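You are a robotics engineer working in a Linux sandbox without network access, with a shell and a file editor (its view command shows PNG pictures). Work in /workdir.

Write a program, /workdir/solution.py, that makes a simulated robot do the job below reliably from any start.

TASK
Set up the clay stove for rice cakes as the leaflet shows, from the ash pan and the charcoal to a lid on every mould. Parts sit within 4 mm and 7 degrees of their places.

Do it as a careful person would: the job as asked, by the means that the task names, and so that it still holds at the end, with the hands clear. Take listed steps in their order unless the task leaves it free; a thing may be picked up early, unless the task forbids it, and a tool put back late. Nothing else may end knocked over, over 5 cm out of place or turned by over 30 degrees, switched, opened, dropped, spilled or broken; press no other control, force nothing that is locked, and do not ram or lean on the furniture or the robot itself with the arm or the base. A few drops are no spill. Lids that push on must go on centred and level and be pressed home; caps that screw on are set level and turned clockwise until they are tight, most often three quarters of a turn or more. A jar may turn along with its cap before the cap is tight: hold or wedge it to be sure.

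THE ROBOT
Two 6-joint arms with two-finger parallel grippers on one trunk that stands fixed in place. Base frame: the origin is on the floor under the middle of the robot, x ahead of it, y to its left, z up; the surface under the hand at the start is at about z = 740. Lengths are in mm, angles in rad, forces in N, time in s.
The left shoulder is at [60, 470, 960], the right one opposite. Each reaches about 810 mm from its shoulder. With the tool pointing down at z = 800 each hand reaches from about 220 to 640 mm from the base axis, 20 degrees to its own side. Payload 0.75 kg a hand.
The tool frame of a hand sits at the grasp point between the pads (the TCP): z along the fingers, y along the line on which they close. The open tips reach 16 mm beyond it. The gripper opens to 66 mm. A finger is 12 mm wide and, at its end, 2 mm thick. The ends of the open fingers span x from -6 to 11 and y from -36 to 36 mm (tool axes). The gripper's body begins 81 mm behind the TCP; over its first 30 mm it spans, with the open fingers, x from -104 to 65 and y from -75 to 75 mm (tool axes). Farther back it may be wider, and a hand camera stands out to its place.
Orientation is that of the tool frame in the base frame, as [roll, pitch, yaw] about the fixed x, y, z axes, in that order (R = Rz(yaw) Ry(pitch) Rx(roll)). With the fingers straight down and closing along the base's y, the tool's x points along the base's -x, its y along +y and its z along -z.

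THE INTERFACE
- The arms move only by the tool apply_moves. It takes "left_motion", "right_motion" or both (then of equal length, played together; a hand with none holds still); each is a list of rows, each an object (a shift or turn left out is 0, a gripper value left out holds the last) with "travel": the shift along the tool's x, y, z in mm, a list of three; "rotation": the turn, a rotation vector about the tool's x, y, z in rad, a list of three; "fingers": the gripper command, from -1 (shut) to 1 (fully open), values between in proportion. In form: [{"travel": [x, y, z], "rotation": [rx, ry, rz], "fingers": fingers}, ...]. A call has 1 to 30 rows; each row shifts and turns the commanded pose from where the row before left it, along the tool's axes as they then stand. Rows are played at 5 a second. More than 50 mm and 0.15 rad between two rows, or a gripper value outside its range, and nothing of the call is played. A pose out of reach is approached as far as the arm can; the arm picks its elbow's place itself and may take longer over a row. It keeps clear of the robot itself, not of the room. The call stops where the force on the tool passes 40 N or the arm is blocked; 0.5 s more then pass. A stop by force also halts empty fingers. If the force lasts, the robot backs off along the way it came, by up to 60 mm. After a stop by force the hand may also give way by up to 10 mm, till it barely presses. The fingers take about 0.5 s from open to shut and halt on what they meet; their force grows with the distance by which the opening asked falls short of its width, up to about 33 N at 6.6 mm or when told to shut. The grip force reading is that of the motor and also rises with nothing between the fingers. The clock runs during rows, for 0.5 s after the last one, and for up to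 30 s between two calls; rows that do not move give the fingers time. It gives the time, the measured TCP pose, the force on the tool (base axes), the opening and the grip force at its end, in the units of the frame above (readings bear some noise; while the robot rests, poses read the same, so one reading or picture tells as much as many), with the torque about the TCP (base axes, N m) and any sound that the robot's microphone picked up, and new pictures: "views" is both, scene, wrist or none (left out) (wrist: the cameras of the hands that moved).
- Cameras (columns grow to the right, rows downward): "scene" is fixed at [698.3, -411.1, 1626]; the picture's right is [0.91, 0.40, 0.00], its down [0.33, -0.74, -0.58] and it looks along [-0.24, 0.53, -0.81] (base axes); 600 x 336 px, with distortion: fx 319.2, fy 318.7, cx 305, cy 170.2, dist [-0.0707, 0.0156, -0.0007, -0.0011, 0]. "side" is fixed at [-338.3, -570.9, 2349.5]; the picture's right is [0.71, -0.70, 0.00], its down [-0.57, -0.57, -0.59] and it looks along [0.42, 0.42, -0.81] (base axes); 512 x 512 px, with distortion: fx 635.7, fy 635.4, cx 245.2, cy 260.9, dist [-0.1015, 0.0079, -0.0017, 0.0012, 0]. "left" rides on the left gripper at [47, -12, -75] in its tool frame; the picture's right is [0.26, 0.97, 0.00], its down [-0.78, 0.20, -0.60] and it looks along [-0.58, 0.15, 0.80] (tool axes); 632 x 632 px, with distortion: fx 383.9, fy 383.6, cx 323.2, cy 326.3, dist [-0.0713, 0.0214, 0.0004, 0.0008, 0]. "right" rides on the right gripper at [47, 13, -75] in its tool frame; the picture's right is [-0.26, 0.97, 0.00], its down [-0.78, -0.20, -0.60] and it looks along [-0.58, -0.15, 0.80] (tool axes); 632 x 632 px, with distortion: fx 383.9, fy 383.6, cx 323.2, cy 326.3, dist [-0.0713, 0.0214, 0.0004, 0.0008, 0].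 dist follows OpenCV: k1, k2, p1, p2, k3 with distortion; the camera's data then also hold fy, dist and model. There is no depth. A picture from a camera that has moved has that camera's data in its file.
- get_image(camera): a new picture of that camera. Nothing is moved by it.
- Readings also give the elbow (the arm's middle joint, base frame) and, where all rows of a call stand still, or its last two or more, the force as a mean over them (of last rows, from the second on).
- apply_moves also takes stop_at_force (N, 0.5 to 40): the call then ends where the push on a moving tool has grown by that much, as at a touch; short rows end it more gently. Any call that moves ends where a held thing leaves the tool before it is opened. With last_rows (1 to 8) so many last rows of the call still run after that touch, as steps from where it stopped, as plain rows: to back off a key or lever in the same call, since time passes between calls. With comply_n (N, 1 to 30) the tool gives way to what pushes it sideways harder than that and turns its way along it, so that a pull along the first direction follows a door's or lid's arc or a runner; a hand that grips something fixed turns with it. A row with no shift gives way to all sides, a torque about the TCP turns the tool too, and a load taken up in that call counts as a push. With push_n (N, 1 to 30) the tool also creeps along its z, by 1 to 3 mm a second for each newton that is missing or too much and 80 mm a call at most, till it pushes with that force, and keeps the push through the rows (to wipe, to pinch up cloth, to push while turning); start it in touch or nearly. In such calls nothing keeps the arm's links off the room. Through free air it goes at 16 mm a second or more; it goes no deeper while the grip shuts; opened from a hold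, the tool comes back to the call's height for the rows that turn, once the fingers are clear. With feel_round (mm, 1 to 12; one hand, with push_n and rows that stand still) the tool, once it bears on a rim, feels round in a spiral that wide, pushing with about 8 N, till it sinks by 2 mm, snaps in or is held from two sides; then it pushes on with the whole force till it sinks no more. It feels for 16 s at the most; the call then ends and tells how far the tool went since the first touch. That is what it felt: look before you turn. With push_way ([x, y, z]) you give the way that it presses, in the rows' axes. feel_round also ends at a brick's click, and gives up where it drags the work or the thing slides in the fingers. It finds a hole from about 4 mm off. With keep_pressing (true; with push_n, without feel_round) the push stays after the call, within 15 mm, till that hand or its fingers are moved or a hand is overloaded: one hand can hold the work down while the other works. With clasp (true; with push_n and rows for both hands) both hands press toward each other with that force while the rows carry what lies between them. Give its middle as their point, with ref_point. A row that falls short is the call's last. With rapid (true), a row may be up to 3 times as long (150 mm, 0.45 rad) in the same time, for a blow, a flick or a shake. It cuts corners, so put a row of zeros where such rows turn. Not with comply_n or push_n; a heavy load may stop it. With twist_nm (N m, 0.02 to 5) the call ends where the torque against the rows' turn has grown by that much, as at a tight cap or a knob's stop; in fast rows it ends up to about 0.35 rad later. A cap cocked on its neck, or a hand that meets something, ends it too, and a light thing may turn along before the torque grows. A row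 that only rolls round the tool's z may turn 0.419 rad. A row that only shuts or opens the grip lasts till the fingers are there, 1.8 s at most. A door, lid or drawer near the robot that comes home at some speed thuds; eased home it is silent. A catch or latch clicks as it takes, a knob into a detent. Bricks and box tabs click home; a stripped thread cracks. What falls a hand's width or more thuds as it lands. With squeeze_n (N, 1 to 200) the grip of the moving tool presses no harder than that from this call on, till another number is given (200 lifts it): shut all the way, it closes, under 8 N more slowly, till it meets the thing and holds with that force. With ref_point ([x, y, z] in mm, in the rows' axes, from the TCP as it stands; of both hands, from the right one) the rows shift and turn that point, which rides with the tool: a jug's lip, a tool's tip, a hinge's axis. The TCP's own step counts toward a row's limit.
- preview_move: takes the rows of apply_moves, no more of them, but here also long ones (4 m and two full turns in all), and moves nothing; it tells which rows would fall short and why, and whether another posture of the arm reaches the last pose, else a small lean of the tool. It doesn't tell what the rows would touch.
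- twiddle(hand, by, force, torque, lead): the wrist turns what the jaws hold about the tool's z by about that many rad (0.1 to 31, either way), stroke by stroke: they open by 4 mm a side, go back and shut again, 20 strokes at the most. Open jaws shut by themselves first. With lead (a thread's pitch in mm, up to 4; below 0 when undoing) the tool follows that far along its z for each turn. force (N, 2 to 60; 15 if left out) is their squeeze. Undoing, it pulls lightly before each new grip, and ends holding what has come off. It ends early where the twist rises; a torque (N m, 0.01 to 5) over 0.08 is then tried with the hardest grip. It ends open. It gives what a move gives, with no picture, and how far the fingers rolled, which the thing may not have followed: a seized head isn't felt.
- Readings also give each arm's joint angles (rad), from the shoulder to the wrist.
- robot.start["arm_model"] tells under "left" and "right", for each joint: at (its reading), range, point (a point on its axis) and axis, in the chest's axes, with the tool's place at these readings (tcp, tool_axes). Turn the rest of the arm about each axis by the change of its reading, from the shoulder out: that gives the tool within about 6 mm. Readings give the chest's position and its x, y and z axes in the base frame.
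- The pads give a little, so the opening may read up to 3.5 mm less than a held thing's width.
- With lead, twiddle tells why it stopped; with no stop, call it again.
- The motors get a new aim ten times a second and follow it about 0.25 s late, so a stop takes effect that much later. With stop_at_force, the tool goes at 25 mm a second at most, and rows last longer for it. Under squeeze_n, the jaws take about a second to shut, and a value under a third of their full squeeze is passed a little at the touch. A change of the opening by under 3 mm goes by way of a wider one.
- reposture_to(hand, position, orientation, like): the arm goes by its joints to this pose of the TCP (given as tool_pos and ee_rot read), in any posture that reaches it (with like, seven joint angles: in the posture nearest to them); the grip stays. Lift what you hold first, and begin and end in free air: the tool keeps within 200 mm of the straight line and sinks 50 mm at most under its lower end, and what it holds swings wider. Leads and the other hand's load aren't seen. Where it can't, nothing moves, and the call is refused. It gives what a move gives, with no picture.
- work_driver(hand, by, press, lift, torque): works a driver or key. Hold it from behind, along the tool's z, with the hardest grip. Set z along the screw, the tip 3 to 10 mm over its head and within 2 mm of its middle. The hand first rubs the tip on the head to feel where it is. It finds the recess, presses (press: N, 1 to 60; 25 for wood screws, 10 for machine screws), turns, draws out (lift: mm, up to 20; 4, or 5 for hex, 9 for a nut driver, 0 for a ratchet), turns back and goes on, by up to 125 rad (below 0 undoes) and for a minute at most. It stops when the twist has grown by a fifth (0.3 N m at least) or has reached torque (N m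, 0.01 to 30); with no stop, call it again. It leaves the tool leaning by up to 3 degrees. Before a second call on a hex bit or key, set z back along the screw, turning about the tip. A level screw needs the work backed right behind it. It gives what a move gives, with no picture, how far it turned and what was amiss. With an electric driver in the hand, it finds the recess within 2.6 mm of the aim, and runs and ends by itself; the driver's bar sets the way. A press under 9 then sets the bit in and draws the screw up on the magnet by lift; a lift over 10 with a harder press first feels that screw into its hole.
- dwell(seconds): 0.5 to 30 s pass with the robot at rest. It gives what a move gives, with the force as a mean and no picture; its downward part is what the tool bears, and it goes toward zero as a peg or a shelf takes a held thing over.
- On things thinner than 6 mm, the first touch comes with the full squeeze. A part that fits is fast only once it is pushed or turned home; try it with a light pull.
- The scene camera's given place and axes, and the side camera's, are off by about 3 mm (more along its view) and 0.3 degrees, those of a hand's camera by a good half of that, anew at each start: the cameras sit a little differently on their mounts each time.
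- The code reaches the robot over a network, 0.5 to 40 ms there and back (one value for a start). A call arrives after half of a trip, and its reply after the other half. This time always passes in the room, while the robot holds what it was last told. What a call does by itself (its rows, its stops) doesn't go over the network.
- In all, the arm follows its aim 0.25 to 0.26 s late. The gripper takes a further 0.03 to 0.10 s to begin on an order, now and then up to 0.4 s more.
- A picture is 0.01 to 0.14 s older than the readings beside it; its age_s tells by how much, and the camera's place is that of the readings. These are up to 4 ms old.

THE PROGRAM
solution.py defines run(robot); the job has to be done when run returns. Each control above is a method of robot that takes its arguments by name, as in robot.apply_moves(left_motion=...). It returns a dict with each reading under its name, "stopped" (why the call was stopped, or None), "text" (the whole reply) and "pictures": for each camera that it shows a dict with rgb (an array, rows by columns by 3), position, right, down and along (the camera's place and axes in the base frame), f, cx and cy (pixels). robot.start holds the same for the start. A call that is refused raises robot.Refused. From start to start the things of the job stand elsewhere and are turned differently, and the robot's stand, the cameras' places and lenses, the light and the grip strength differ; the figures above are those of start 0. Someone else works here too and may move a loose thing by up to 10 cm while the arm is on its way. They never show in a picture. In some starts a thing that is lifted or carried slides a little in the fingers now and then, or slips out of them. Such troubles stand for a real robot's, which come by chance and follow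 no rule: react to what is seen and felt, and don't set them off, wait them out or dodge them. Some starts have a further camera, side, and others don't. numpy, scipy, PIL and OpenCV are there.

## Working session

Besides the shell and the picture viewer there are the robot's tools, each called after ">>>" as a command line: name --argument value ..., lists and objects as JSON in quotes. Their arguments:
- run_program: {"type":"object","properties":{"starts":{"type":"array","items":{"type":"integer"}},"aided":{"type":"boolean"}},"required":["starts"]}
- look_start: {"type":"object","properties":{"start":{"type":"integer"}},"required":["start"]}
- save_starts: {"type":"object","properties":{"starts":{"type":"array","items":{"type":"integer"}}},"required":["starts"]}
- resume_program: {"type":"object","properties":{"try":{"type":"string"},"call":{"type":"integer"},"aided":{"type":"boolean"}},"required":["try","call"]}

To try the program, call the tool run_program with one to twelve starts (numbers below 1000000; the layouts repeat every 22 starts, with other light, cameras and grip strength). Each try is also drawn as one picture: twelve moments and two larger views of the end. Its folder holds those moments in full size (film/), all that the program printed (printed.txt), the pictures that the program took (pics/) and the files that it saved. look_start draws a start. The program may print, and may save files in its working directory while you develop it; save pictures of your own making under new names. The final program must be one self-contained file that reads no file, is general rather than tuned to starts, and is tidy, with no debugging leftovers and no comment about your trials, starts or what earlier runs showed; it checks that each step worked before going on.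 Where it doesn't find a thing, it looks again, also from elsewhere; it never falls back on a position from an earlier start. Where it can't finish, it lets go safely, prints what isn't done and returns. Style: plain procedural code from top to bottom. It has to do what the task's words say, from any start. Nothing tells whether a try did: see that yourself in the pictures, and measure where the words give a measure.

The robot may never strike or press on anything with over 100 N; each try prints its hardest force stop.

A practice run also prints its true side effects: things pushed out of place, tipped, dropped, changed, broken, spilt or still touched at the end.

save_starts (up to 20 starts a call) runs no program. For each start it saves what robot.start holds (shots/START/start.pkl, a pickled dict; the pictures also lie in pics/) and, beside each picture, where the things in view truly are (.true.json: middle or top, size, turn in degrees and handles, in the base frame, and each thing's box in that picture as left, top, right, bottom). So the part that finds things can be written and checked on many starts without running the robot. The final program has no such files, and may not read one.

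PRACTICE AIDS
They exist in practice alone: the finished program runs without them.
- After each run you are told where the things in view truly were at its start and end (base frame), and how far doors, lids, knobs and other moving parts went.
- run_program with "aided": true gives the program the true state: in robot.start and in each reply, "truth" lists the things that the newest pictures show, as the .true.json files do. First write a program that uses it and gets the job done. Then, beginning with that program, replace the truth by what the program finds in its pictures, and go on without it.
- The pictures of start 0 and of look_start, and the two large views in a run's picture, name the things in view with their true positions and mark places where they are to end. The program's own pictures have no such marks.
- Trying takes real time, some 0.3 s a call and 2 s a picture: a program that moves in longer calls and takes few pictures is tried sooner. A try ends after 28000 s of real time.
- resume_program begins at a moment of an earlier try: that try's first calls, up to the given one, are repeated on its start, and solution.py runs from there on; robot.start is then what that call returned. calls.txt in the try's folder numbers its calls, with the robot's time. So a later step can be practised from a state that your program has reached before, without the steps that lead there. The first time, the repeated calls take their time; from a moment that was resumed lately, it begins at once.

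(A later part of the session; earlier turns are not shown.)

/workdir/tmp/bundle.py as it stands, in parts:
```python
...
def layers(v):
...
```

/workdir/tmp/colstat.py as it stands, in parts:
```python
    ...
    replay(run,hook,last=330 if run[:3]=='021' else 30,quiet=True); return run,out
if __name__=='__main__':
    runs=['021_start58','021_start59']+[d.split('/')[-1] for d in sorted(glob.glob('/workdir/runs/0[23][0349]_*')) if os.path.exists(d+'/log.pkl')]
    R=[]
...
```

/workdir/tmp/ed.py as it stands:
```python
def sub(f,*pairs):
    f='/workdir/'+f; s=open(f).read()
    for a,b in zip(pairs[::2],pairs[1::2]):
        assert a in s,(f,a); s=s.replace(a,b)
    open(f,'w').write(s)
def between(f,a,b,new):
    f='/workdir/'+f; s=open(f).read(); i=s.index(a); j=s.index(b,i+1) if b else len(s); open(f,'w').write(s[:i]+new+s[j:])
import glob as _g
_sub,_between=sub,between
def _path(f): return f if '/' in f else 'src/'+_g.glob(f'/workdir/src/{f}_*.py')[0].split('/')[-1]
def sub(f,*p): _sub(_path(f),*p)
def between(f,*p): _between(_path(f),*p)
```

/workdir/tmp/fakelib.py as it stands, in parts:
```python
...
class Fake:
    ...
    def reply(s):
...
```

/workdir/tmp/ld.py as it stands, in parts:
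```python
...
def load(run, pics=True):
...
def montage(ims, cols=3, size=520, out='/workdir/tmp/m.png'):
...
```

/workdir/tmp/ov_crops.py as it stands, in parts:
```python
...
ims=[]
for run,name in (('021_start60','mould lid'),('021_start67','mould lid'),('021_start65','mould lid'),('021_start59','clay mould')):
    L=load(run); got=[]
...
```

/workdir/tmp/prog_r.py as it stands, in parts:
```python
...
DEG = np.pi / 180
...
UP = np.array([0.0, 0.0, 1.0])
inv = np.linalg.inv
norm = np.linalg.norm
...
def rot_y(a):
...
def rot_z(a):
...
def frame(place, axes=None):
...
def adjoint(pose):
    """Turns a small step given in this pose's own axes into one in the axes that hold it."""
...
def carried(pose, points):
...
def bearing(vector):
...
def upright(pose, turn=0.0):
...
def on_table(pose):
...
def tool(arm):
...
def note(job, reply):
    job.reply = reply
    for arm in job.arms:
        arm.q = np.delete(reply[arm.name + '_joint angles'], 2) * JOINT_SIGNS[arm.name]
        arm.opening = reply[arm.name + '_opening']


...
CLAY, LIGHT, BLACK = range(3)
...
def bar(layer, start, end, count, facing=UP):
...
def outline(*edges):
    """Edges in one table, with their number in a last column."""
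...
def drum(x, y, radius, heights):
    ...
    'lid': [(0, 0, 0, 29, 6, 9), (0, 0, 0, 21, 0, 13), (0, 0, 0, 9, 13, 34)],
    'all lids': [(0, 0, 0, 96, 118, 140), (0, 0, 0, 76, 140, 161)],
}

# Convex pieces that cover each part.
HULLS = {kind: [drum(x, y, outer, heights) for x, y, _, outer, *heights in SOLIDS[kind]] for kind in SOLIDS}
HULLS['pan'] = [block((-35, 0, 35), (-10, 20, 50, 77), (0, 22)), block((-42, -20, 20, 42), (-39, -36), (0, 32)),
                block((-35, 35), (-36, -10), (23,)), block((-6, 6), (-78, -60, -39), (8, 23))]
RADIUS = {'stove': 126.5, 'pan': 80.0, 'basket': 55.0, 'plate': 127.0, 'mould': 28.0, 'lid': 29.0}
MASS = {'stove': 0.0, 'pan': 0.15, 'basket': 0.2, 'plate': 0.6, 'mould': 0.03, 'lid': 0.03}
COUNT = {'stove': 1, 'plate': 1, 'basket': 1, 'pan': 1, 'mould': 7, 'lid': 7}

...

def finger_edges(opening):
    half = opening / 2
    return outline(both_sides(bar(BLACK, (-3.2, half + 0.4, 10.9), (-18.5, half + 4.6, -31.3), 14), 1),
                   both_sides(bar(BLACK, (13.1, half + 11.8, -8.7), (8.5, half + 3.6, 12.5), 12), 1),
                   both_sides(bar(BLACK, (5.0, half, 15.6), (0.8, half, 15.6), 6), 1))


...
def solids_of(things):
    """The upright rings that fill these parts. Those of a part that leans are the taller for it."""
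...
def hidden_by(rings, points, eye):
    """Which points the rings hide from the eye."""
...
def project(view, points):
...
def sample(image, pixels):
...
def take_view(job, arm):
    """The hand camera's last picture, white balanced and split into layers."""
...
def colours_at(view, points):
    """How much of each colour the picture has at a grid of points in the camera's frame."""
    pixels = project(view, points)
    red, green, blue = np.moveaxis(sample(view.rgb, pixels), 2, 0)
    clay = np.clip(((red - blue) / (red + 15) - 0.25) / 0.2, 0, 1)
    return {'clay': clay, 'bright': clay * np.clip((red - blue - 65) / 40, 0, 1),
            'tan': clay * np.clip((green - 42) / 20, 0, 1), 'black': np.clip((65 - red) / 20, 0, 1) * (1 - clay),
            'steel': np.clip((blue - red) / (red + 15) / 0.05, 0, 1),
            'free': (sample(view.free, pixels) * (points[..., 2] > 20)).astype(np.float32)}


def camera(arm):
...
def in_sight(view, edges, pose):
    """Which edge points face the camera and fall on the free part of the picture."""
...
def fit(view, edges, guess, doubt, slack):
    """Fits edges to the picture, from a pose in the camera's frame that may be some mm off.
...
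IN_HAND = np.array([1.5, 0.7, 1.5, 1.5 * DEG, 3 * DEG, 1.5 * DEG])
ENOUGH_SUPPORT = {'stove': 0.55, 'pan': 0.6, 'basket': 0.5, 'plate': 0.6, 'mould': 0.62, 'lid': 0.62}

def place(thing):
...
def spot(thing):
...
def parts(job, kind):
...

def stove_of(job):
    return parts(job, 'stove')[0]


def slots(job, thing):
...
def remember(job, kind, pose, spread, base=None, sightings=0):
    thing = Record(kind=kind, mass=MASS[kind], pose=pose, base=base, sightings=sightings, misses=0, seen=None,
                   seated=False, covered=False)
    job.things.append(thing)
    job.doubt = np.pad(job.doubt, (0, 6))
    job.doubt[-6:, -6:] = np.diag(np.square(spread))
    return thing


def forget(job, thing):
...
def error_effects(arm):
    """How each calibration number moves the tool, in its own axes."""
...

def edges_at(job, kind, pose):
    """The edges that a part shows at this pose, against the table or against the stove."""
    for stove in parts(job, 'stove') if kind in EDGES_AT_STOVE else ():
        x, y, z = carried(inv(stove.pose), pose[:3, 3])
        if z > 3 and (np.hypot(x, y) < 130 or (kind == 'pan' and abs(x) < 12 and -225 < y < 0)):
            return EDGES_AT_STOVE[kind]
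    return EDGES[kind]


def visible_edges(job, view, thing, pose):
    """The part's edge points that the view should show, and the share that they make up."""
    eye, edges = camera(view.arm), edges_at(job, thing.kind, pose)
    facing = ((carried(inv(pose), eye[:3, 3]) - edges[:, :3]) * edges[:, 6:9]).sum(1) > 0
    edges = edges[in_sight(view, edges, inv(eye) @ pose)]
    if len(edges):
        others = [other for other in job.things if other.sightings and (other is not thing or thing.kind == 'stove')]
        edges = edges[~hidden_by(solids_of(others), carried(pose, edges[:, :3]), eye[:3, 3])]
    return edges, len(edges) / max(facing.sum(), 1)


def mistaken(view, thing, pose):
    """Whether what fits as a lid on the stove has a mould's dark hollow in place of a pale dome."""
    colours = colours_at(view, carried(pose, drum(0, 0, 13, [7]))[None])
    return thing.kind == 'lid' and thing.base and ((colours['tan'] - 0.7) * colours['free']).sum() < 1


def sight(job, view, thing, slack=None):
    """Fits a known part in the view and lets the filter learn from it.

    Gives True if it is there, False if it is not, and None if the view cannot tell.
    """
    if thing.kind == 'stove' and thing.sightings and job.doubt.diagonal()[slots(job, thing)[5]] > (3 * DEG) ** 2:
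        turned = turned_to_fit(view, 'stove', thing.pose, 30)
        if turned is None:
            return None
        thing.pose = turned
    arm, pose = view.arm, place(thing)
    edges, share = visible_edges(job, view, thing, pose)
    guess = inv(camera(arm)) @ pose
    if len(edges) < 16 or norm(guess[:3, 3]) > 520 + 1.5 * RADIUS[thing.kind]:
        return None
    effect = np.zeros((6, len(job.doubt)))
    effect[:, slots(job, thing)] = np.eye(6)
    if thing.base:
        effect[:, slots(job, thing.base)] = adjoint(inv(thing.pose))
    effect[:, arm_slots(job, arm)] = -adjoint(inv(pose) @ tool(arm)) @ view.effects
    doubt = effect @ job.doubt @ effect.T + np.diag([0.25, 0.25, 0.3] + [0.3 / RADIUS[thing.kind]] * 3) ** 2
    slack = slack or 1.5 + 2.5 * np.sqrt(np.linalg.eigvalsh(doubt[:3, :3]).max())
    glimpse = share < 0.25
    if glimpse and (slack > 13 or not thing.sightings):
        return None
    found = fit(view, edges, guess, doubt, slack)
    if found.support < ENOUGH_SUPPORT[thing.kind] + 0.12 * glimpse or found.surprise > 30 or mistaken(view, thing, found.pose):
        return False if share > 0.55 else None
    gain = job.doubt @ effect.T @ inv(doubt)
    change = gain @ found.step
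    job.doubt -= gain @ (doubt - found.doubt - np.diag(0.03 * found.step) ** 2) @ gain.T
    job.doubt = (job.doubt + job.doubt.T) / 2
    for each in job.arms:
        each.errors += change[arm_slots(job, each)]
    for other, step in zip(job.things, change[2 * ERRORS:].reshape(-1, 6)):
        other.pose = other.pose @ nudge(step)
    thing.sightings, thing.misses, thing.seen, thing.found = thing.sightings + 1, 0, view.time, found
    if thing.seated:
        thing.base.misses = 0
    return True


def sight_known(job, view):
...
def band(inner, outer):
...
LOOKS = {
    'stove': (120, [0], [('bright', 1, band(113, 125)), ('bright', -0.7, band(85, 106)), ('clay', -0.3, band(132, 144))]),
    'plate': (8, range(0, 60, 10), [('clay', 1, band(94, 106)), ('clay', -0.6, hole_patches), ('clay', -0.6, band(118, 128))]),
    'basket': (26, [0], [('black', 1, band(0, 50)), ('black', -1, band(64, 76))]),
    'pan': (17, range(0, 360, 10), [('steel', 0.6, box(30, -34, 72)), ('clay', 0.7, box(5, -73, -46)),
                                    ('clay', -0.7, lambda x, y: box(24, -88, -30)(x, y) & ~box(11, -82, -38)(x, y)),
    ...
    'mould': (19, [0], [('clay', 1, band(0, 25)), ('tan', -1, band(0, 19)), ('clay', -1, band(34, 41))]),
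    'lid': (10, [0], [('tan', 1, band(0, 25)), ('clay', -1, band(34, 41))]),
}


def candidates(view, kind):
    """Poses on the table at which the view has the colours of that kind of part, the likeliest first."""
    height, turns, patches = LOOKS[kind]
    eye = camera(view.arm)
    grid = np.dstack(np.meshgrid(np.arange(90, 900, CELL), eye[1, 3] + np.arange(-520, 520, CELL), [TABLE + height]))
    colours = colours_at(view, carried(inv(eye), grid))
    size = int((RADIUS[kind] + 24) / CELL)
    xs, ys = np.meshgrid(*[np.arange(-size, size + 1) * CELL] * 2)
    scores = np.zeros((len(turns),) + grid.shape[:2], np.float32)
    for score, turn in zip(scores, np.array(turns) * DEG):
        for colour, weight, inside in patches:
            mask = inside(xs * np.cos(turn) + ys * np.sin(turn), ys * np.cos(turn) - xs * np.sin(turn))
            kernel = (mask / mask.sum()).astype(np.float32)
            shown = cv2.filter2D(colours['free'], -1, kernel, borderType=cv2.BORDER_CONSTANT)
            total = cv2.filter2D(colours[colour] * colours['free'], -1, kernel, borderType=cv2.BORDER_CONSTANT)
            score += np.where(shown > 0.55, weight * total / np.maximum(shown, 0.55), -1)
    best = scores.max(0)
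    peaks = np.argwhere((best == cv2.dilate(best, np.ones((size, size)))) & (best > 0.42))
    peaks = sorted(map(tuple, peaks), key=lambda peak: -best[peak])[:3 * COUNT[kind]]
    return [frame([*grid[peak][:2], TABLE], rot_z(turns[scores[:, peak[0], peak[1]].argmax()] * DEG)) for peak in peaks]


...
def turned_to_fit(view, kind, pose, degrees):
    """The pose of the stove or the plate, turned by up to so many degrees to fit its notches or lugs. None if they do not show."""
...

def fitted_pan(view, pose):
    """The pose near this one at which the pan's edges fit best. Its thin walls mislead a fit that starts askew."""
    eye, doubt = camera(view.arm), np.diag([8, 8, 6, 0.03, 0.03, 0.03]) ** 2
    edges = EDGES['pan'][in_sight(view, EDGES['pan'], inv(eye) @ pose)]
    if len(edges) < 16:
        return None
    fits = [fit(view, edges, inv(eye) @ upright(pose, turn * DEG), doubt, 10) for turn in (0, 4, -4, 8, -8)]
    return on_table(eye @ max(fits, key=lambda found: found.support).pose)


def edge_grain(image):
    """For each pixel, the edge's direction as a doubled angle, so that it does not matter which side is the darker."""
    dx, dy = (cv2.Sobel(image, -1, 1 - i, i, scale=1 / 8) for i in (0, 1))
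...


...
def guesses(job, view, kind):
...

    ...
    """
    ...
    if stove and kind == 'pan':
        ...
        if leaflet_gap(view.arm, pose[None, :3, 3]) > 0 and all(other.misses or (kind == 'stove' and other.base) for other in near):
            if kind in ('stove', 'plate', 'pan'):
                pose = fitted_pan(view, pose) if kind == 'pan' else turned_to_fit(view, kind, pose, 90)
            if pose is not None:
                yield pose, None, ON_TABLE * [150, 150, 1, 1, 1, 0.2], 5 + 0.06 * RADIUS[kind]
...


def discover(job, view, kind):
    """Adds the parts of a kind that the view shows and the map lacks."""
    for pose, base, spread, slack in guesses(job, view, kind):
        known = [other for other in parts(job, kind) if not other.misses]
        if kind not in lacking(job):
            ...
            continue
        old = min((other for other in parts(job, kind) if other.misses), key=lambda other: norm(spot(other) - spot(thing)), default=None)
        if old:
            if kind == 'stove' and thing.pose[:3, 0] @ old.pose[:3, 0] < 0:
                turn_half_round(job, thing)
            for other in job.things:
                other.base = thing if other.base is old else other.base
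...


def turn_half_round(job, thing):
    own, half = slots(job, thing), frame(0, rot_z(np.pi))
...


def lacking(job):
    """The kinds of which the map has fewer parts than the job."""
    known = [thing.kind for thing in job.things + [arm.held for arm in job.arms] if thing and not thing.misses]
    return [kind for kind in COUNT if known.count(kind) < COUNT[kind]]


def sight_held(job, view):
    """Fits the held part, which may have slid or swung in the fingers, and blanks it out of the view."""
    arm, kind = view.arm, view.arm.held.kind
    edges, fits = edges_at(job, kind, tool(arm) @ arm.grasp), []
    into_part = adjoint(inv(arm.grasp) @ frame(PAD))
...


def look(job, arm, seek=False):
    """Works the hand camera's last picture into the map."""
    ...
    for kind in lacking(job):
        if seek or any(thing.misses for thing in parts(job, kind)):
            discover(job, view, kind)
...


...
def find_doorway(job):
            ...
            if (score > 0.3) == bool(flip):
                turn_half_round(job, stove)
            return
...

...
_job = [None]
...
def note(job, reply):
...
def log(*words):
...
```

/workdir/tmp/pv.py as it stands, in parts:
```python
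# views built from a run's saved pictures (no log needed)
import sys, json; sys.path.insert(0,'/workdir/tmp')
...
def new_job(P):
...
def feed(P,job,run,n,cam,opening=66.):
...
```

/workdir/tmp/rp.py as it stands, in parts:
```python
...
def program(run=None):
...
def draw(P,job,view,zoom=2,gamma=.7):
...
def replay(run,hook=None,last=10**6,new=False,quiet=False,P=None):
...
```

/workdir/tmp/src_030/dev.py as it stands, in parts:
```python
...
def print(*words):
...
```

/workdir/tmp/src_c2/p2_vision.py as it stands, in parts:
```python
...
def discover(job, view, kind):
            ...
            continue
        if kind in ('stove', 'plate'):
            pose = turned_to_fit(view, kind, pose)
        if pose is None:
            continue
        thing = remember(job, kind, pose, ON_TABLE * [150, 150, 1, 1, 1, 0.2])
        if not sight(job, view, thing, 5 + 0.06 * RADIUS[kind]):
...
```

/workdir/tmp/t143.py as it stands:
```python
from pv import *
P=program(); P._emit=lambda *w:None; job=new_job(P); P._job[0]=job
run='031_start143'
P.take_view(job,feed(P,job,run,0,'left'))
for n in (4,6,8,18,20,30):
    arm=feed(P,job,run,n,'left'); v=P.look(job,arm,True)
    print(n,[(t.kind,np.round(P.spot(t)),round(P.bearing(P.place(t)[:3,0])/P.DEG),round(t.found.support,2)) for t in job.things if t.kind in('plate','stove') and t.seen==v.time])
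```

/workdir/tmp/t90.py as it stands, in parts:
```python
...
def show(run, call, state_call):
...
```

```bash
cd /workdir/tmp && cat > e110.py <<'EOF'
from ed import *
# ---- shapes
sub('p2', """# Convex pieces that cover each part.
""", """# A mould that has fallen may lie base up, and a lid on its rim and knob. Such a part is described from the
# table below the middle of its rim, the lid's knob toward x. These convex pieces make up its outline.
OVERTURNED = {
    'overturned mould': [drum(0, 0, 28.6, (0.3, 10)), np.r_[drum(0, 0, 23.6, (10, 18)), drum(0, 0, 19.5, [22.5])]],
    'overturned lid': [carried(frame(23.3 * UP, rot_y(130 * DEG)), piece - 7.5 * UP) for piece in (
        np.r_[drum(0, 0, 29.1, (6, 9)), drum(0, 0, 9, [16])], drum(0, 0, 21.8, (0, 6)), drum(0, 0, 9, (22, 34)))],
}

# Convex pieces that cover each part.
""",
"""    'all lids': [""", """    'overturned mould': [(0, 0, 0, 28.5, 0, 10), (0, 0, 0, 23, 10, 22.5)],
    'overturned lid': [(0, 0, 0, 29, 0, 46)],
    'all lids': [""",
"""RADIUS = {'stove': 126.5, 'pan': 80.0, 'basket': 55.0, 'plate': 127.0, 'mould': 28.0, 'lid': 29.0}
MASS = {'stove': 0.0, 'pan': 0.15, 'basket': 0.2, 'plate': 0.6, 'mould': 0.03, 'lid': 0.03}
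""", """HULLS.update(OVERTURNED)
RADIUS = {'stove': 126.5, 'pan': 80.0, 'basket': 55.0, 'plate': 127.0, 'mould': 28.0, 'lid': 29.0} | dict.fromkeys(OVERTURNED, 29.0)
MASS = {'stove': 0.0, 'pan': 0.15, 'basket': 0.2, 'plate': 0.6, 'mould': 0.03, 'lid': 0.03} | dict.fromkeys(OVERTURNED, 0.03)
""",
"""def finger_edges(opening):""", """def sort_of(kind):
    \"\"\"The kind of a part once it stands upright.\"\"\"
    return kind.split()[-1]


def finger_edges(opening):""",
"'mould': 0.62, 'lid': 0.62}", "'mould': 0.62, 'lid': 0.62} | dict.fromkeys(OVERTURNED, 0.6)",
"""def stove_of(job):""", """def akin(job, kind):
    return [thing for thing in job.things if sort_of(thing.kind) == sort_of(kind)]


def stove_of(job):""",
"""def edges_at(job, kind, pose):
    \"\"\"The edges that a part shows at this pose, against the table or against the stove.\"\"\"
""", """def silhouette(view, pieces, pose):
    \"\"\"The edge points round convex pieces at a pose in the camera's frame.\"\"\"
    flat = [project(view, carried(pose, piece)).astype(np.float32) for piece in pieces]
    rounds = [cv2.convexHull(pixels, clockwise=True, returnPoints=False)[:, 0] for pixels in flat]
    edges = []
    for piece, order in zip(pieces, rounds):
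        others = [pixels[around] for pixels, around in zip(flat, rounds) if around is not order]
        edge = np.vstack([bar(CLAY, piece[a], piece[b], 5, inv(pose)[:3, 3])[1::2] for a, b in zip(order, np.roll(order, -1))])
        pixels = project(view, carried(pose, edge[:, :3]))
        edges.append(edge[[all(cv2.pointPolygonTest(other, tuple(pixel), True) < -1 for other in others) for pixel in pixels]])
    return outline(*edges)


def edges_at(job, view, kind, pose):
    \"\"\"The edges that a part shows at this pose, against the table or against the stove.\"\"\"
    if kind in OVERTURNED:
        return silhouette(view, OVERTURNED[kind], inv(camera(view.arm)) @ pose)
""",
"edges_at(job, thing.kind, pose)", "edges_at(job, view, thing.kind, pose)",
"edges_at(job, kind, tool(arm) @ arm.grasp)", "edges_at(job, view, kind, tool(arm) @ arm.grasp)",
)
EOF
python e110.py; cat > t141.py <<'EOF'
from pv import *
P=program(); P._emit=lambda *w:None; job=new_job(P); P._job[0]=job
run='031_start141'; P.take_view(job,feed(P,job,run,0,'left'))
for n in (191,192,193,198,199,200,204,205,207,213,220,227):
    arm=feed(P,job,run,n,'left'); v=P.take_view(job,arm)
    m=(v.layers[...,0]>60).astype(np.uint8); k,lab,st,cen=cv2.connectedComponentsWithStats(m)
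    j=min(range(1,k),key=lambda j:np.linalg.norm(cen[j]-[325,170])+1000*(st[j,4]<300)); c=v.rgb[int(cen[j][1])-5:int(cen[j][1])+5,int(cen[j][0])-5:int(cen[j][0])+5].mean((0,1)); print(n,cen[j],c,c[1]/c[0])
EOF
python t141.py
```

```text
191 [323.41 188.3 ] [137.27  69.31  23.91] 0.5049437
192 [321.34 186.4 ] [138.63  70.81  26.11] 0.51079607
193 [335.17 168.21] [133.61  68.69  20.88] 0.5141385
198 [318.28 188.29] [137.75  70.11  25.67] 0.5090054
199 [321.33 186.57] [138.9   70.37  25.79] 0.50663686
200 [327.37 178.7 ] [134.41  67.77  21.82] 0.5042418
204 [320.01 185.49] [133.23  66.85  22.83] 0.5017893
205 [321.23 188.54] [138.85  70.54  26.02] 0.5080693
207 [334.84 172.07] [133.54  67.19  21.25] 0.5031458
213 [326.76 161.35] [133.52  68.37  20.18] 0.5120366
220 [323.04 149.71] [130.52  63.66  20.75] 0.48776025
227 [330.77 171.23] [133.69  67.37  21.42] 0.50390124
```

```bash
cd /workdir/tmp && cat > e111.py <<'EOF'
from ed import *
between('p2', "def mistaken(", "def sight(job", '''def mistaken(view, thing, pose):
    """Whether the colour in the middle speaks against what fits. Only an upright mould has a dark hollow there."""
    colours = colours_at(view, carried(pose, drum(0, 0, 13, [7 if thing.kind == 'lid' else 22]))[None])
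    filled = ((colours['tan'] - 0.7) * colours['free']).sum() > 1
    if thing.base:
        return thing.kind == 'lid' and not filled
    return thing.kind == ('mould' if filled else 'overturned mould')


def turn_on_map(job, thing, angle):
    own, back = slots(job, thing), adjoint(frame(0, rot_z(-angle)))
    thing.pose = thing.pose @ frame(0, rot_z(angle))
    job.doubt[own] = back @ job.doubt[own]
    job.doubt[:, own] = job.doubt[:, own] @ back.T


def check_lugs(job, view, plate):
    """The plate's holes repeat every 60 degrees, so only its lugs tell its turn. Gathers signs of them and corrects the map."""
    eye, rings = camera(view.arm), solids_of([other for other in job.things if other is not plate and other.sightings])
    for i in range(6):
        spots = [(104, 0), (119, 0), (118, -24), (118, 24)]
        points = carried(place(plate) @ frame(0, rot_z(i * 60 * DEG)), np.vstack([drum(x, y, 3, [10.5]) for x, y in spots]))
        seen_from = carried(inv(eye), points).reshape(4, -1, 3)
        if colours_at(view, seen_from)['free'].all() and not hidden_by(rings, points, eye[:3, 3]).any():
            body, *outside = sample(view.rgb, project(view, seen_from)).mean(1)
            lug, left, right = np.exp(-(norm(outside - body, axis=1) / (0.35 * norm(body))) ** 4)
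            plate.lugs[i % 3] += lug * (2 - max(left, right)) - 1
    best = plate.lugs.argmax()
    log('  lugs', np.round(plate.lugs, 1))
    if plate.lugs[best] > max(plate.lugs[0] + 1.2, 0.5):
        turn_on_map(job, plate, best * 60 * DEG)
        plate.lugs = np.roll(plate.lugs, -best)


''')
sub('p2', """        thing.base.misses = 0
    return True""", """        thing.base.misses = 0
    elif thing.kind == 'plate':
        check_lugs(job, view, thing)
    return True""",
"seated=False, covered=False)", "seated=False, covered=False, lugs=np.zeros(3))",
"""    'lid': (10, [0], [('tan', 1, band(0, 25)), ('clay', -1, band(34, 41))]),
""", """    'lid': (10, [0], [('tan', 1, band(0, 25)), ('clay', -1, band(34, 41))]),
    'overturned mould': (14, [0], [('clay', 0.5, band(0, 25)), ('tan', 0.5, band(0, 15)), ('clay', -0.8, band(34, 41))]),
    'overturned lid': (20, [0], [('tan', 1, band(0, 15)), ('clay', -0.8, band(38, 46))]),
""",
"[:3 * COUNT[kind]]", "[:3 * COUNT[sort_of(kind)]]",
"""        known = [other for other in parts(job, kind) if not other.misses]""", """        known = [other for other in akin(job, kind) if not other.misses]""",
"old = min((other for other in parts(job, kind) if other.misses)", "old = min((other for other in akin(job, kind) if other.misses)",
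"turn_half_round(job, thing)\n            for", "turn_on_map(job, thing, np.pi)\n            for",
"if seek or any(thing.misses for thing in parts(job, kind)):", "if seek or any(thing.misses for thing in akin(job, kind)):",
"""            if kind in ('stove', 'plate', 'pan'):
                pose = fitted_pan(view, pose) if kind == 'pan' else turned_to_fit(view, kind, pose, 90)
""", """            if kind in ('stove', 'plate'):
                pose = turned_to_fit(view, kind, pose, 90)
            elif kind in FIRST_TURNS:
                pose = best_fitted(job, view, kind, pose)
""")
between('p2', "def turn_half_round(", "def sight_held(", '''def lacking(job):
    """The kinds of which the map has fewer parts than the job. Once the work has begun, they may lie overturned."""
    known = [sort_of(thing.kind) for thing in job.things + [arm.held for arm in job.arms] if thing and not thing.misses]
    return [kind for kind in (LOOKS if job.kind else COUNT) if known.count(sort_of(kind)) < COUNT[sort_of(kind)]]


''')
between('p2', "def fitted_pan(", "def edge_grain(", '''def best_fitted(job, view, kind, pose):
    """The pose near this one at which the part's edges fit best, or None if too few of them show."""
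    eye, fits = camera(view.arm), []
    for turned in (upright(pose, turn * DEG) for turn in FIRST_TURNS[kind]):
        edges = edges_at(job, view, kind, turned)
        edges = edges[in_sight(view, edges, inv(eye) @ turned)]
        if len(edges) >= 16:
            fits.append(fit(view, edges, inv(eye) @ turned, np.diag([8, 8, 6, 0.03, 0.03, 0.03]) ** 2, 10))
    return on_table(eye @ max(fits, key=lambda found: found.support).pose) if fits else None


''')
sub('p2', """

def candidates(""", """
# The pan's thin walls mislead a fit that starts askew, and an overturned lid's colours do not tell its turn.
FIRST_TURNS = {'pan': (0, 4, -4, 8, -8), 'overturned lid': range(0, 360, 12)}


def candidates(""")
sub('p4', "turn_half_round(job, stove)", "turn_on_map(job, stove, np.pi)")
EOF
python e111.py && python t143.py && cat > tov.py <<'EOF'
# detection of overturned parts on old logs
from pv import *
import copy
N=program(); N._emit=lambda *w:None
def collect(run):
    out=[]
    def hook(P,i,job,v):
        tr=[u for u in job.reply['truth'] if u['tilt']>100 and u['centre'][2]>700]
        for u in tr:
            c=P.carried(P.inv(P.camera(v.arm)),u['centre'])
            if c[2]>50 and np.linalg.norm(c)<520 and P.sample(v.free,P.project(v,c)[None,None])[0,0]:
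                import io
                class Pk(pickle.Pickler):
                    def persistent_id(s,o): return 'x' if isinstance(o,Replay) or (hasattr(o,'layers') and o is not v) or hasattr(o,'on_edge') or (isinstance(o,dict) and 'pictures' in o) else None
                keep=v.layers,v.slopes; v.layers=None; v.slopes=None; v.rgb=v.rgb.astype(np.float16); f=io.BytesIO(); Pk(f).dump((job,v)); v.layers,v.slopes=keep; v.rgb=v.rgb.astype(np.float32)
                out.append((run,i,u,f.getvalue()))
    replay(run,hook,quiet=True); return out
if __name__=='__main__':
    import multiprocessing as mp
    with mp.Pool(2) as p: R=p.map(collect,['021_start58','021_start59','021_start60','021_start65','021_start67'],1)
    print([len(r) for r in R]); pickle.dump([x for r in R for x in r[::max(1,len(r)//45)]],open('over.pkl','wb'))
EOF
time OMP_NUM_THREADS=1 python tov.py; ls -la over.pkl
```

```text
4 [('plate', array([497., 460., 740.]), 91, np.float64(0.78))]
6 [('plate', array([501., 466., 740.]), 93, np.float64(0.98)), ('stove', array([464., 164., 740.]), -87, np.float64(0.87))]
8 [('plate', array([504., 469., 740.]), 93, np.float64(0.98)), ('stove', array([470., 166., 740.]), -86, np.float64(0.99))]
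18 [('plate', array([504., 470., 740.]), 93, np.float64(1.0)), ('stove', array([471., 167., 740.]), -86, np.float64(0.92))]
20 [('stove', array([471., 167., 740.]), -86, np.float64(0.94))]
30 [('plate', array([504., 470., 740.]), 94, np.float64(0.83)), ('stove', array([444., 202., 740.]), -109, np.float64(0.98))]
the stove is not where it was seen
  File "/workdir/tmp/prog_r.py", line 519, in take_view
    picture = job.reply['pictures'][arm.name]
              ~~~~~~~~~~~~~~~~~~~~~^^^^^^^^^^
KeyError: 'left'

the stove is not where it was seen
  File "/workdir/tmp/prog_r.py", line 519, in take_view
    picture = job.reply['pictures'][arm.name]
              ~~~~~~~~~~~~~~~~~~~~~^^^^^^^^^^
KeyError: 'left'

the stove is not where it was seen
  File "/workdir/tmp/prog_r.py", line 519, in take_view
    picture = job.reply['pictures'][arm.name]
              ~~~~~~~~~~~~~~~~~~~~~^^^^^^^^^^
KeyError: 'left'

the stove is not where it was seen
  File "/workdir/tmp/prog_r.py", line 519, in take_view
    picture = job.reply['pictures'][arm.name]
              ~~~~~~~~~~~~~~~~~~~~~^^^^^^^^^^
KeyError: 'left'

  File "/workdir/tmp/prog_r.py", line 519, in take_view
    picture = job.reply['pictures'][arm.name]
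              ~~~~~~~~~~~~~~~~~~~~~^^^^^^^^^^
KeyError: 'right'

[0, 0, 0, 0, 0]
-rw-r--r-- 1 agent agent 5 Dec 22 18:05 over.pkl
real	0m46.817s
user	1m28.361s
sys	0m2.058s
```

```bash
cd /workdir/tmp && cat > tov.py <<'EOF'
# detection of overturned parts on old logs, each view on its own
from pv import *
import copy,time
def prepare(run):
    P=program(); P._emit=lambda *w:None; job=new_job(P); out=[]
    L=load(run)
    for i,(n,kw,r) in enumerate(L):
        for c,p in r['pictures'].items():
            if c not in('left','right') or 'rgb' not in p or r[c+'_opening']<60: continue
            P.note(job,r); arm=job.arms[c=='right']
            if i==0: P.take_view(job,arm); continue
            tr=[u for u in r['truth'] if u['tilt']>100 and u['centre'][2]>700]
            if i>40 and not tr: continue
            for t in list(job.things):
                if i>40 and t.kind!='stove' and min(np.linalg.norm(np.subtract(u['centre'][:2],P.spot(t)[:2]))+abs(u['centre'][2]-755)+1000*(u['tilt']>20) for u in r['truth'])>22: P.forget(job,t)
            v=P.look(job,arm,i<40)
            for t in list(job.things):
                if t.misses: 
                    if t.kind!='stove': P.forget(job,t)
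            for u in tr:
                q=P.carried(P.inv(P.camera(arm)),u['centre']); eye=P.camera(arm)[:3,3]
                if q[2]>50 and np.linalg.norm(q)<480 and P.sample(v.free,P.project(v,q)[None,None])[0,0] and not P.hidden_by(P.solids_of(P.parts(job,'stove')),np.array([u['centre']],float),eye)[0]:
                    j=P.Record(**vars(job)); j.reply={k:w for k,w in r.items() if k!='pictures'}; j.reply['pictures']={c:p}
                    for t in j.things: t.found=None
                    for a in j.arms: a.view=None
                    out.append((run,i,c,u,pickle.dumps(j)))
    return out
if __name__=='__main__':
    import multiprocessing as mp
    with mp.Pool(2) as p: R=p.map(prepare,['021_start58','021_start59','021_start60','021_start65','021_start67'],1)
    print([len(r) for r in R]); pickle.dump([x for r in R for x in r[::max(1,len(r)//22)]],open('over.pkl','wb'))
EOF
time OMP_NUM_THREADS=1 python tov.py; cat > tov2.py <<'EOF'
from pv import *
import time
P=program(); P._emit=lambda *w:None; ims=[]; show=[int(a) for a in sys.argv[1:]]; res={}
for k,(run,i,c,u,b) in enumerate(pickle.load(open('over.pkl','rb'))):
    if show and k not in show: continue
    job=pickle.loads(b); P._job[0]=job; arm=job.arms[c=='right']; sort=u['name'].split()[-1]; job.kind=sort
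    v=arm.view=P.take_view(job,arm); v.effects=P.error_effects(arm); n=len(job.things); t0=time.time()
    for t in job.things: t.seen=None
    for kind in (sort,'overturned '+sort): P.discover(job,v,kind)
    d=P.camera(arm)[:3,3]-u['centre']; new=job.things[n:]; D=lambda t:np.linalg.norm(P.spot(t)[:2]-u['centre'][:2])
    hit=[t for t in new if D(t)<30]; false=[t for t in new if t.kind in P.OVERTURNED and min(np.linalg.norm(P.spot(t)[:2]-w['centre'][:2])+1000*(w['tilt']<100) for w in job.reply['truth'])>30]
    res.setdefault((run[-2:],sort),[]).append('%d:%d/%d='%(k,np.linalg.norm(d),np.degrees(np.arcsin(d[2]/np.linalg.norm(d))))+(','.join('%s%.2f/%.0fmm'%('o' if t.kind in P.OVERTURNED else 'UP',t.found.support,D(t))+('/%d'%(P.bearing(t.pose[:3,0])/P.DEG) if t.kind=='overturned lid' else '') for t in hit) or '-')+''.join(' FALSE%.2f'%t.found.support for t in false))
    if show:
        im=draw(P,job,v,zoom=3)[::-1,::-1]; x,y=(P.project(v,P.carried(P.inv(P.camera(arm)),u['centre']))*3).astype(int); s=int(3*384*60/np.linalg.norm(d)); im=np.pad(im,((s,s),(s,s),(0,0))); ims.append(im[y:y+2*s,x:x+2*s].copy())
for k,r in res.items(): print(k,'  '.join(r))
if ims: montage(ims,4,330)
EOF
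python tov2.py
```

```text
[51, 22, 61, 2, 170]
('58', 'mould') 0:361/27=o0.62/4mm  1:287/73=-  2:397/22=UP0.62/22mm  3:213/56=-  4:165/80=o1.00/9mm  5:307/26=-  6:389/73=o0.87/9mm  7:332/22=o0.65/12mm  8:390/72=o0.94/9mm  9:333/23=-  10:391/72=o0.98/9mm  11:291/74=o1.00/11mm  12:154/54=o0.64/11mm  13:290/74=o1.00/10mm  14:163/66=o0.98/10mm  15:389/72=o0.98/11mm  16:432/69=o0.88/10mm  17:308/70=o0.97/9mm  18:311/70=o0.97/9mm  19:308/73=-  20:309/74=-  21:310/74=-  22:306/74=-  23:311/74=-  24:299/74=-  25:232/37=-
('59', 'mould') 26:414/69=-  27:461/57=-  28:159/44=o0.72/4mm  29:341/46=o0.88/6mm FALSE0.88 FALSE0.75  30:445/56=o1.00/6mm FALSE1.00 FALSE0.96 FALSE0.91  31:365/53=o0.78/8mm  32:369/54=-  33:360/53=-  34:336/58=o0.95/6mm  35:323/66=o0.91/6mm  36:337/58=o0.90/6mm  37:322/66=o0.96/5mm  38:340/58=o0.95/6mm  39:323/66=o0.91/6mm  40:337/58=o0.95/6mm  41:323/67=o0.92/5mm  42:336/58=o0.90/6mm  43:325/66=o0.94/5mm  44:338/58=o1.00/6mm  45:324/67=o0.90/5mm  46:337/58=o0.95/6mm  47:320/64=o0.96/5mm FALSE0.82
('60', 'lid') 48:436/65=UP0.82/10mm  49:281/74=o0.98/2mm/-87  50:224/85=o1.00/1mm/-87  51:449/56=-  52:386/82=o1.00/1mm/-87 FALSE0.81  53:440/59=-  54:447/58=-  55:278/37=-  56:444/64=o0.82/13mm/158 FALSE0.61  57:392/60=o0.71/12mm/159  58:383/88=o1.00/9mm/-165  59:450/56=-  60:404/66=o1.00/14mm/159  61:435/61=o1.00/9mm/-165  62:446/59=o0.80/12mm/159  63:447/59=o1.00/8mm/-166  64:282/26=-  65:430/63=o0.77/13mm/159  66:468/53=o1.00/13mm/157  67:425/63=o0.95/8mm/-165  68:384/83=o1.00/9mm/-165 FALSE0.80  69:386/73=o1.00/14mm/158  70:386/81=o1.00/9mm/-164  71:434/58=o1.00/8mm/-165  72:430/62=o0.82/13mm/158  73:472/53=o1.00/13mm/157  74:422/63=o0.92/8mm/-164  75:386/84=o1.00/9mm/-165 FALSE0.74  76:385/73=o0.99/14mm/158  77:386/81=o1.00/9mm/-164  78:441/55=o1.00/12mm/158
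('65', 'lid') 79:430/63=o0.61/10mm/11  80:403/71=o1.00/11mm/-75
('67', 'lid') 81:372/78=-  82:391/75=-  83:382/83=-  84:382/83=-  85:225/56=o0.77/7mm/118 FALSE0.76  86:164/47=o0.96/6mm/118  87:404/71=o1.00/6mm/117  88:438/60=o0.78/6mm/119  89:283/71=-  90:389/75=-  91:378/84=-  92:384/57=o0.79/6mm/117  93:383/72=-  94:382/73=-  95:435/56=UP0.67/12mm  96:404/69=-  97:405/70=-  98:225/70=o1.00/7mm/118 FALSE0.62  99:225/42=o0.62/6mm/118 FALSE0.78  100:284/56=o0.65/6mm/118  101:392/75=-  102:379/84=-  103:382/72=-  104:437/57=UP0.65/10mm  105:405/69=-
real	0m49.626s
user	1m16.409s
sys	0m1.602s
```

```bash
cd /workdir/tmp && python tov2.py 1 3 4 12 14 19 28 49 50 48 85 86 89 98 99 100
```

```text
('58', 'mould') 1:287/73=-  3:213/56=-  4:165/80=o1.00/9mm  12:154/54=o0.64/11mm  14:163/66=o0.98/10mm  19:308/73=-
('59', 'mould') 28:159/44=o0.72/4mm
('60', 'lid') 48:436/65=UP0.82/10mm  49:281/74=o0.98/2mm/-87  50:224/85=o1.00/1mm/-87
('67', 'lid') 85:225/56=o0.77/7mm/118 FALSE0.76  86:164/47=o0.96/6mm/118  89:283/71=-  98:225/70=o1.00/7mm/118 FALSE0.62  99:225/42=o0.62/6mm/118 FALSE0.78  100:284/56=o0.65/6mm/118
```

View /workdir/tmp/m.png

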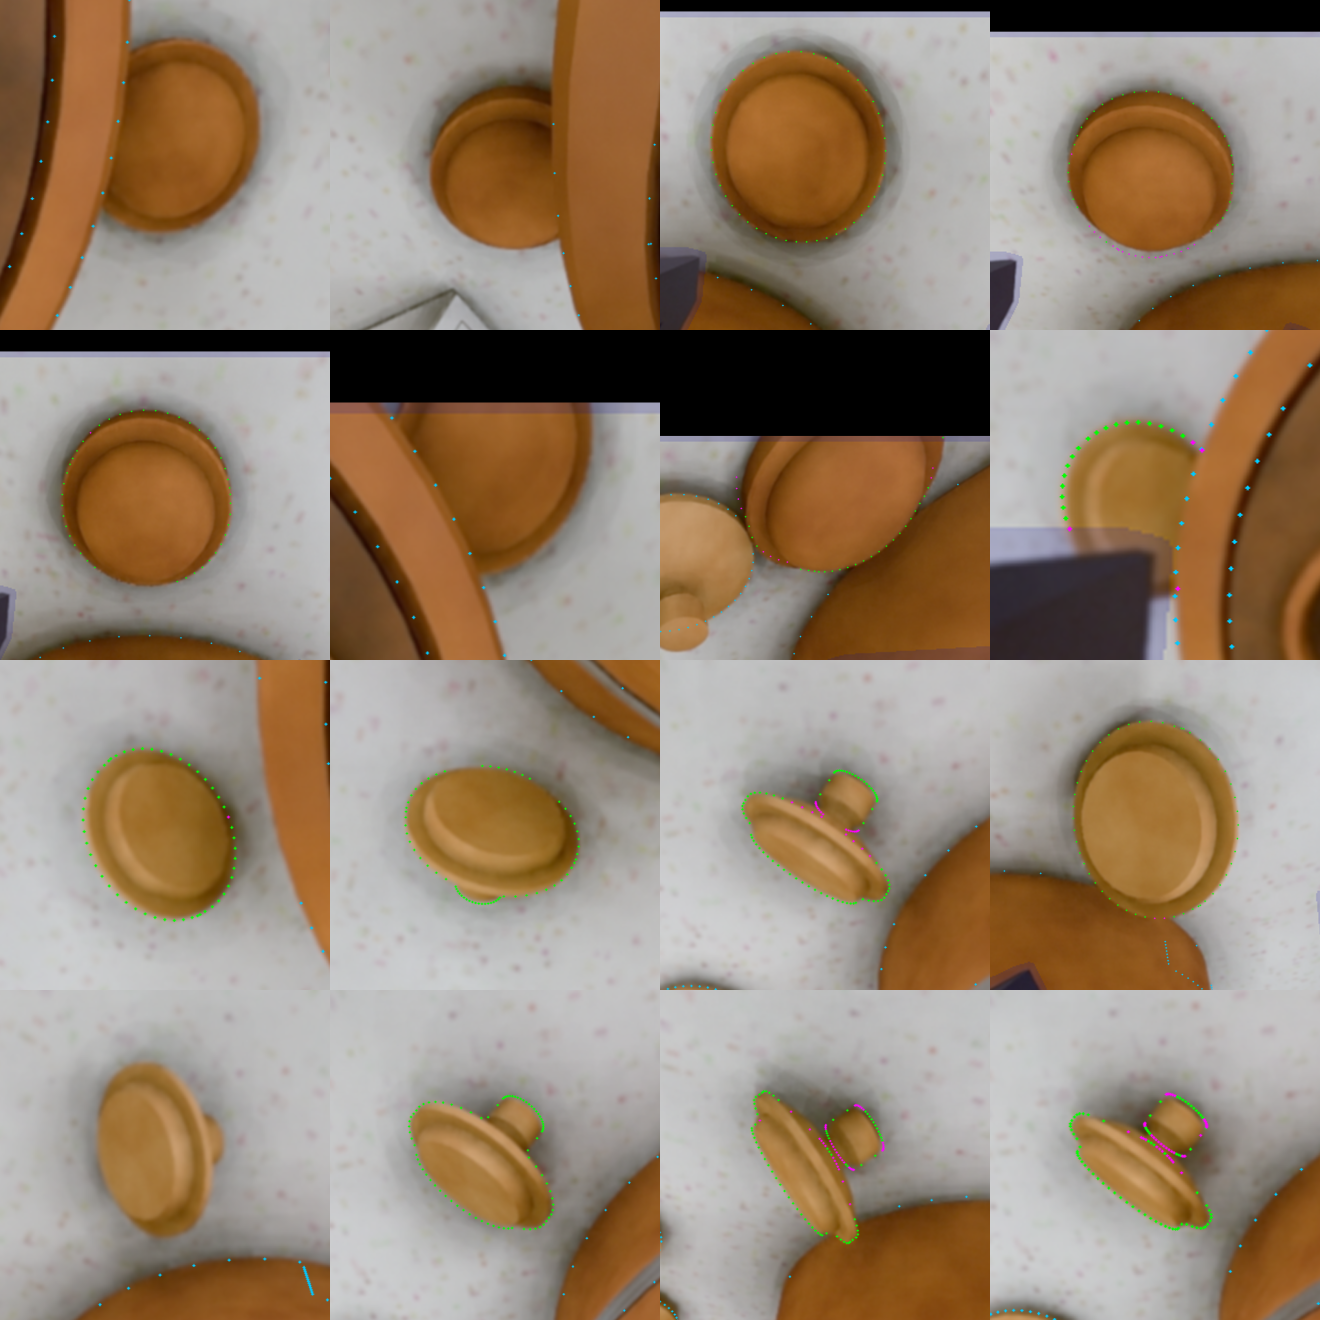

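```bash
cd /workdir/tmp && cat > e112.py <<'EOF'
from ed import *
sub('p2', "np.r_[drum(0, 0, 23.6, (10, 18)), drum(0, 0, 19.5, [22.5])]", "np.r_[drum(0, 0, 22, (10, 18)), drum(0, 0, 19.5, [21.5])]",
"""        np.r_[drum(0, 0, 29.1, (6, 9)), drum(0, 0, 9, [16])], drum(0, 0, 21.8, (0, 6)), drum(0, 0, 9, (22, 34)))],""",
"""        drum(0, 0, 21.8, (0, 6)), np.r_[drum(0, 0, 29.1, (6, 9)), drum(0, 0, 12, [15.5])], drum(0, 0, 6.5, (14, 26)), drum(0, 0, 9, (24, 33.5)))],""",
"""        edge = np.vstack([bar(CLAY, piece[a], piece[b], 5, inv(pose)[:3, 3])[1::2] for a, b in zip(order, np.roll(order, -1))])
""", """        sides = zip(piece[order], piece[np.roll(order, -1)])
        edge = np.vstack([bar(CLAY, a, b, int(norm(b - a) / 3.5) + 3, inv(pose)[:3, 3])[1:-1] for a, b in sides])
""")
between('p2', "def mistaken(", "def turn_on_map(", '''def mistaken(view, thing, pose):
    """Whether the colour in the middle speaks against what fits. A mould is dark inside and red beneath, a lid is pale."""
    colours = colours_at(view, carried(pose, drum(0, 0, 13, [7 if thing.kind == 'lid' else 22]))[None])
    filled, pale = (((colours[name] - 0.7) * colours['free']).sum() > 1 for name in ('tan', 'pale'))
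    if thing.base:
        return thing.kind == 'lid' and not filled
    return {'mould': filled, 'overturned mould': pale or not filled}.get(thing.kind, False)


''')
sub('p2', """            'steel':""", """            'pale': clay * np.clip((green / (red + 1) - 0.52) / 0.06, 0, 1),
            'steel':""",
"('tan', 1, band(0, 15)), ('clay', -0.8, band(38, 46))", "('pale', 1, band(0, 15)), ('pale', -0.8, band(38, 46))",
"dict.fromkeys(OVERTURNED, 0.6)", "dict.fromkeys(OVERTURNED, 0.72)")
EOF
python e112.py; python tov2.py; cat > t89.py <<'EOF'
from pv import *
P=program(); P._emit=lambda *w:None
run,i,c,u,b=pickle.load(open('over.pkl','rb'))[int(sys.argv[1])]
job=pickle.loads(b); P._job[0]=job; arm=job.arms[c=='right']; job.kind='lid'; v=arm.view=P.take_view(job,arm); v.effects=P.error_effects(arm)
print(u,[p[:2,3] for p in P.candidates(v,'overturned lid')],[(t.kind,P.spot(t),t.misses) for t in job.things if t.kind=='stove'])
EOF
python t89.py 89
```

```text
('58', 'mould') 0:361/27=o0.90/4mm  1:287/73=-  2:397/22=UP0.62/21mm  3:213/56=-  4:165/80=o1.00/9mm  5:307/26=-  6:389/73=o0.87/9mm  7:332/22=o0.78/12mm  8:390/72=o0.95/9mm  9:333/23=o0.72/10mm  10:391/72=o0.96/9mm  11:291/74=o1.00/11mm  12:154/54=o0.82/11mm  13:290/74=o1.00/10mm  14:162/66=o0.99/9mm  15:389/72=o1.00/10mm  16:432/69=o0.87/10mm  17:308/70=o0.98/9mm  18:311/70=o0.98/9mm  19:308/73=-  20:309/74=-  21:310/74=-  22:306/74=-  23:311/74=-  24:299/74=-  25:233/37=o0.78/10mm
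('59', 'mould') 26:414/69=-  27:461/57=-  28:159/44=-  29:341/46=o0.98/6mm FALSE0.79  30:445/56=o1.00/6mm FALSE0.74  31:365/53=o0.91/7mm  32:369/54=-  33:360/53=-  34:336/58=o0.96/6mm  35:323/66=o0.91/6mm  36:337/58=o0.96/6mm  37:322/66=o0.95/5mm  38:340/58=o0.96/6mm  39:323/66=o0.91/6mm  40:337/58=o0.93/6mm  41:323/67=o0.92/5mm  42:336/58=o0.96/6mm  43:325/66=o0.95/5mm  44:338/58=o0.98/6mm  45:324/67=o0.92/5mm  46:337/58=o0.98/6mm  47:320/64=o0.94/5mm FALSE0.83
('60', 'lid') 48:436/65=UP0.82/10mm  49:281/74=o0.97/2mm/-87  50:224/85=o1.00/1mm/-87  51:449/56=-  52:386/82=o1.00/1mm/-87  53:440/59=-  54:447/58=-  55:278/37=-  56:444/64=o0.98/13mm/158  57:392/60=o0.91/12mm/159  58:383/88=o1.00/9mm/-165  59:450/56=-  60:404/66=o0.98/14mm/159  61:435/61=o0.99/8mm/-166  62:446/59=o1.00/13mm/158 FALSE0.75  63:447/59=o1.00/8mm/-166  64:282/26=-  65:430/63=o0.98/13mm/158  66:468/53=o1.00/13mm/157  67:425/63=o1.00/7mm/-164  68:384/83=o1.00/9mm/-165  69:386/73=o0.98/14mm/158  70:386/81=o1.00/9mm/-164  71:434/58=o1.00/8mm/-165  72:430/62=o0.99/13mm/158  73:472/53=o1.00/13mm/158  74:422/63=o1.00/7mm/-164  75:386/84=o1.00/9mm/-165  76:385/73=o0.98/14mm/158  77:386/81=o1.00/9mm/-164  78:441/55=o1.00/12mm/158
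('65', 'lid') 79:430/63=-  80:403/71=o1.00/11mm/-75
('67', 'lid') 81:372/78=o1.00/10mm/118  82:391/75=-  83:382/83=-  84:382/83=-  85:225/56=o0.88/7mm/117  86:164/47=o0.96/6mm/118  87:404/71=o1.00/6mm/117  88:438/60=o0.88/7mm/119  89:283/71=o1.00/6mm/118 FALSE0.88  90:389/75=-  91:378/84=-  92:384/57=o0.96/6mm/118  93:383/72=-  94:382/73=-  95:435/56=UP0.67/12mm  96:404/69=-  97:405/70=-  98:224/70=o1.00/6mm/118 FALSE0.77  99:225/42=o0.84/6mm/118  100:284/56=o0.90/6mm/118  101:392/75=-  102:379/84=-  103:382/72=-  104:437/57=UP0.65/10mm  105:405/69=-
{'name': 'mould lid', 'centre': [346.0, -94.0, 757.0], 'size': [58.0, 58.0, 35.0], 'yaw': -72.0, 'tilt': 130, 'foot_top_z': [721.0, 793.0]} [array([ 426.  , -191.27]), array([ 429.2 , -191.27]), array([ 432.4 , -191.27]), array([ 426.  , -188.07]), array([ 429.2 , -188.07]), array([ 426.  , -184.87]), array([ 426.  , -181.67]), array([ 426.  , -178.47]), array([ 342.8 , -101.67]), array([339.6 , -98.47]), array([682.  , 189.53]), array([848.4 , 288.73]), array([426.  ,  48.73]), array([570.  , 125.53]), array([765.2 , 243.93]), array([813.2 , 240.73]), array([640.4 , 109.53]), array([579.6 , 298.33]), array([589.2 , -60.07]), array([432.4 , 183.13]), array([736.4 ,  51.93])] [('stove', array([461.57,  16.06, 740.02]), 0)]
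```

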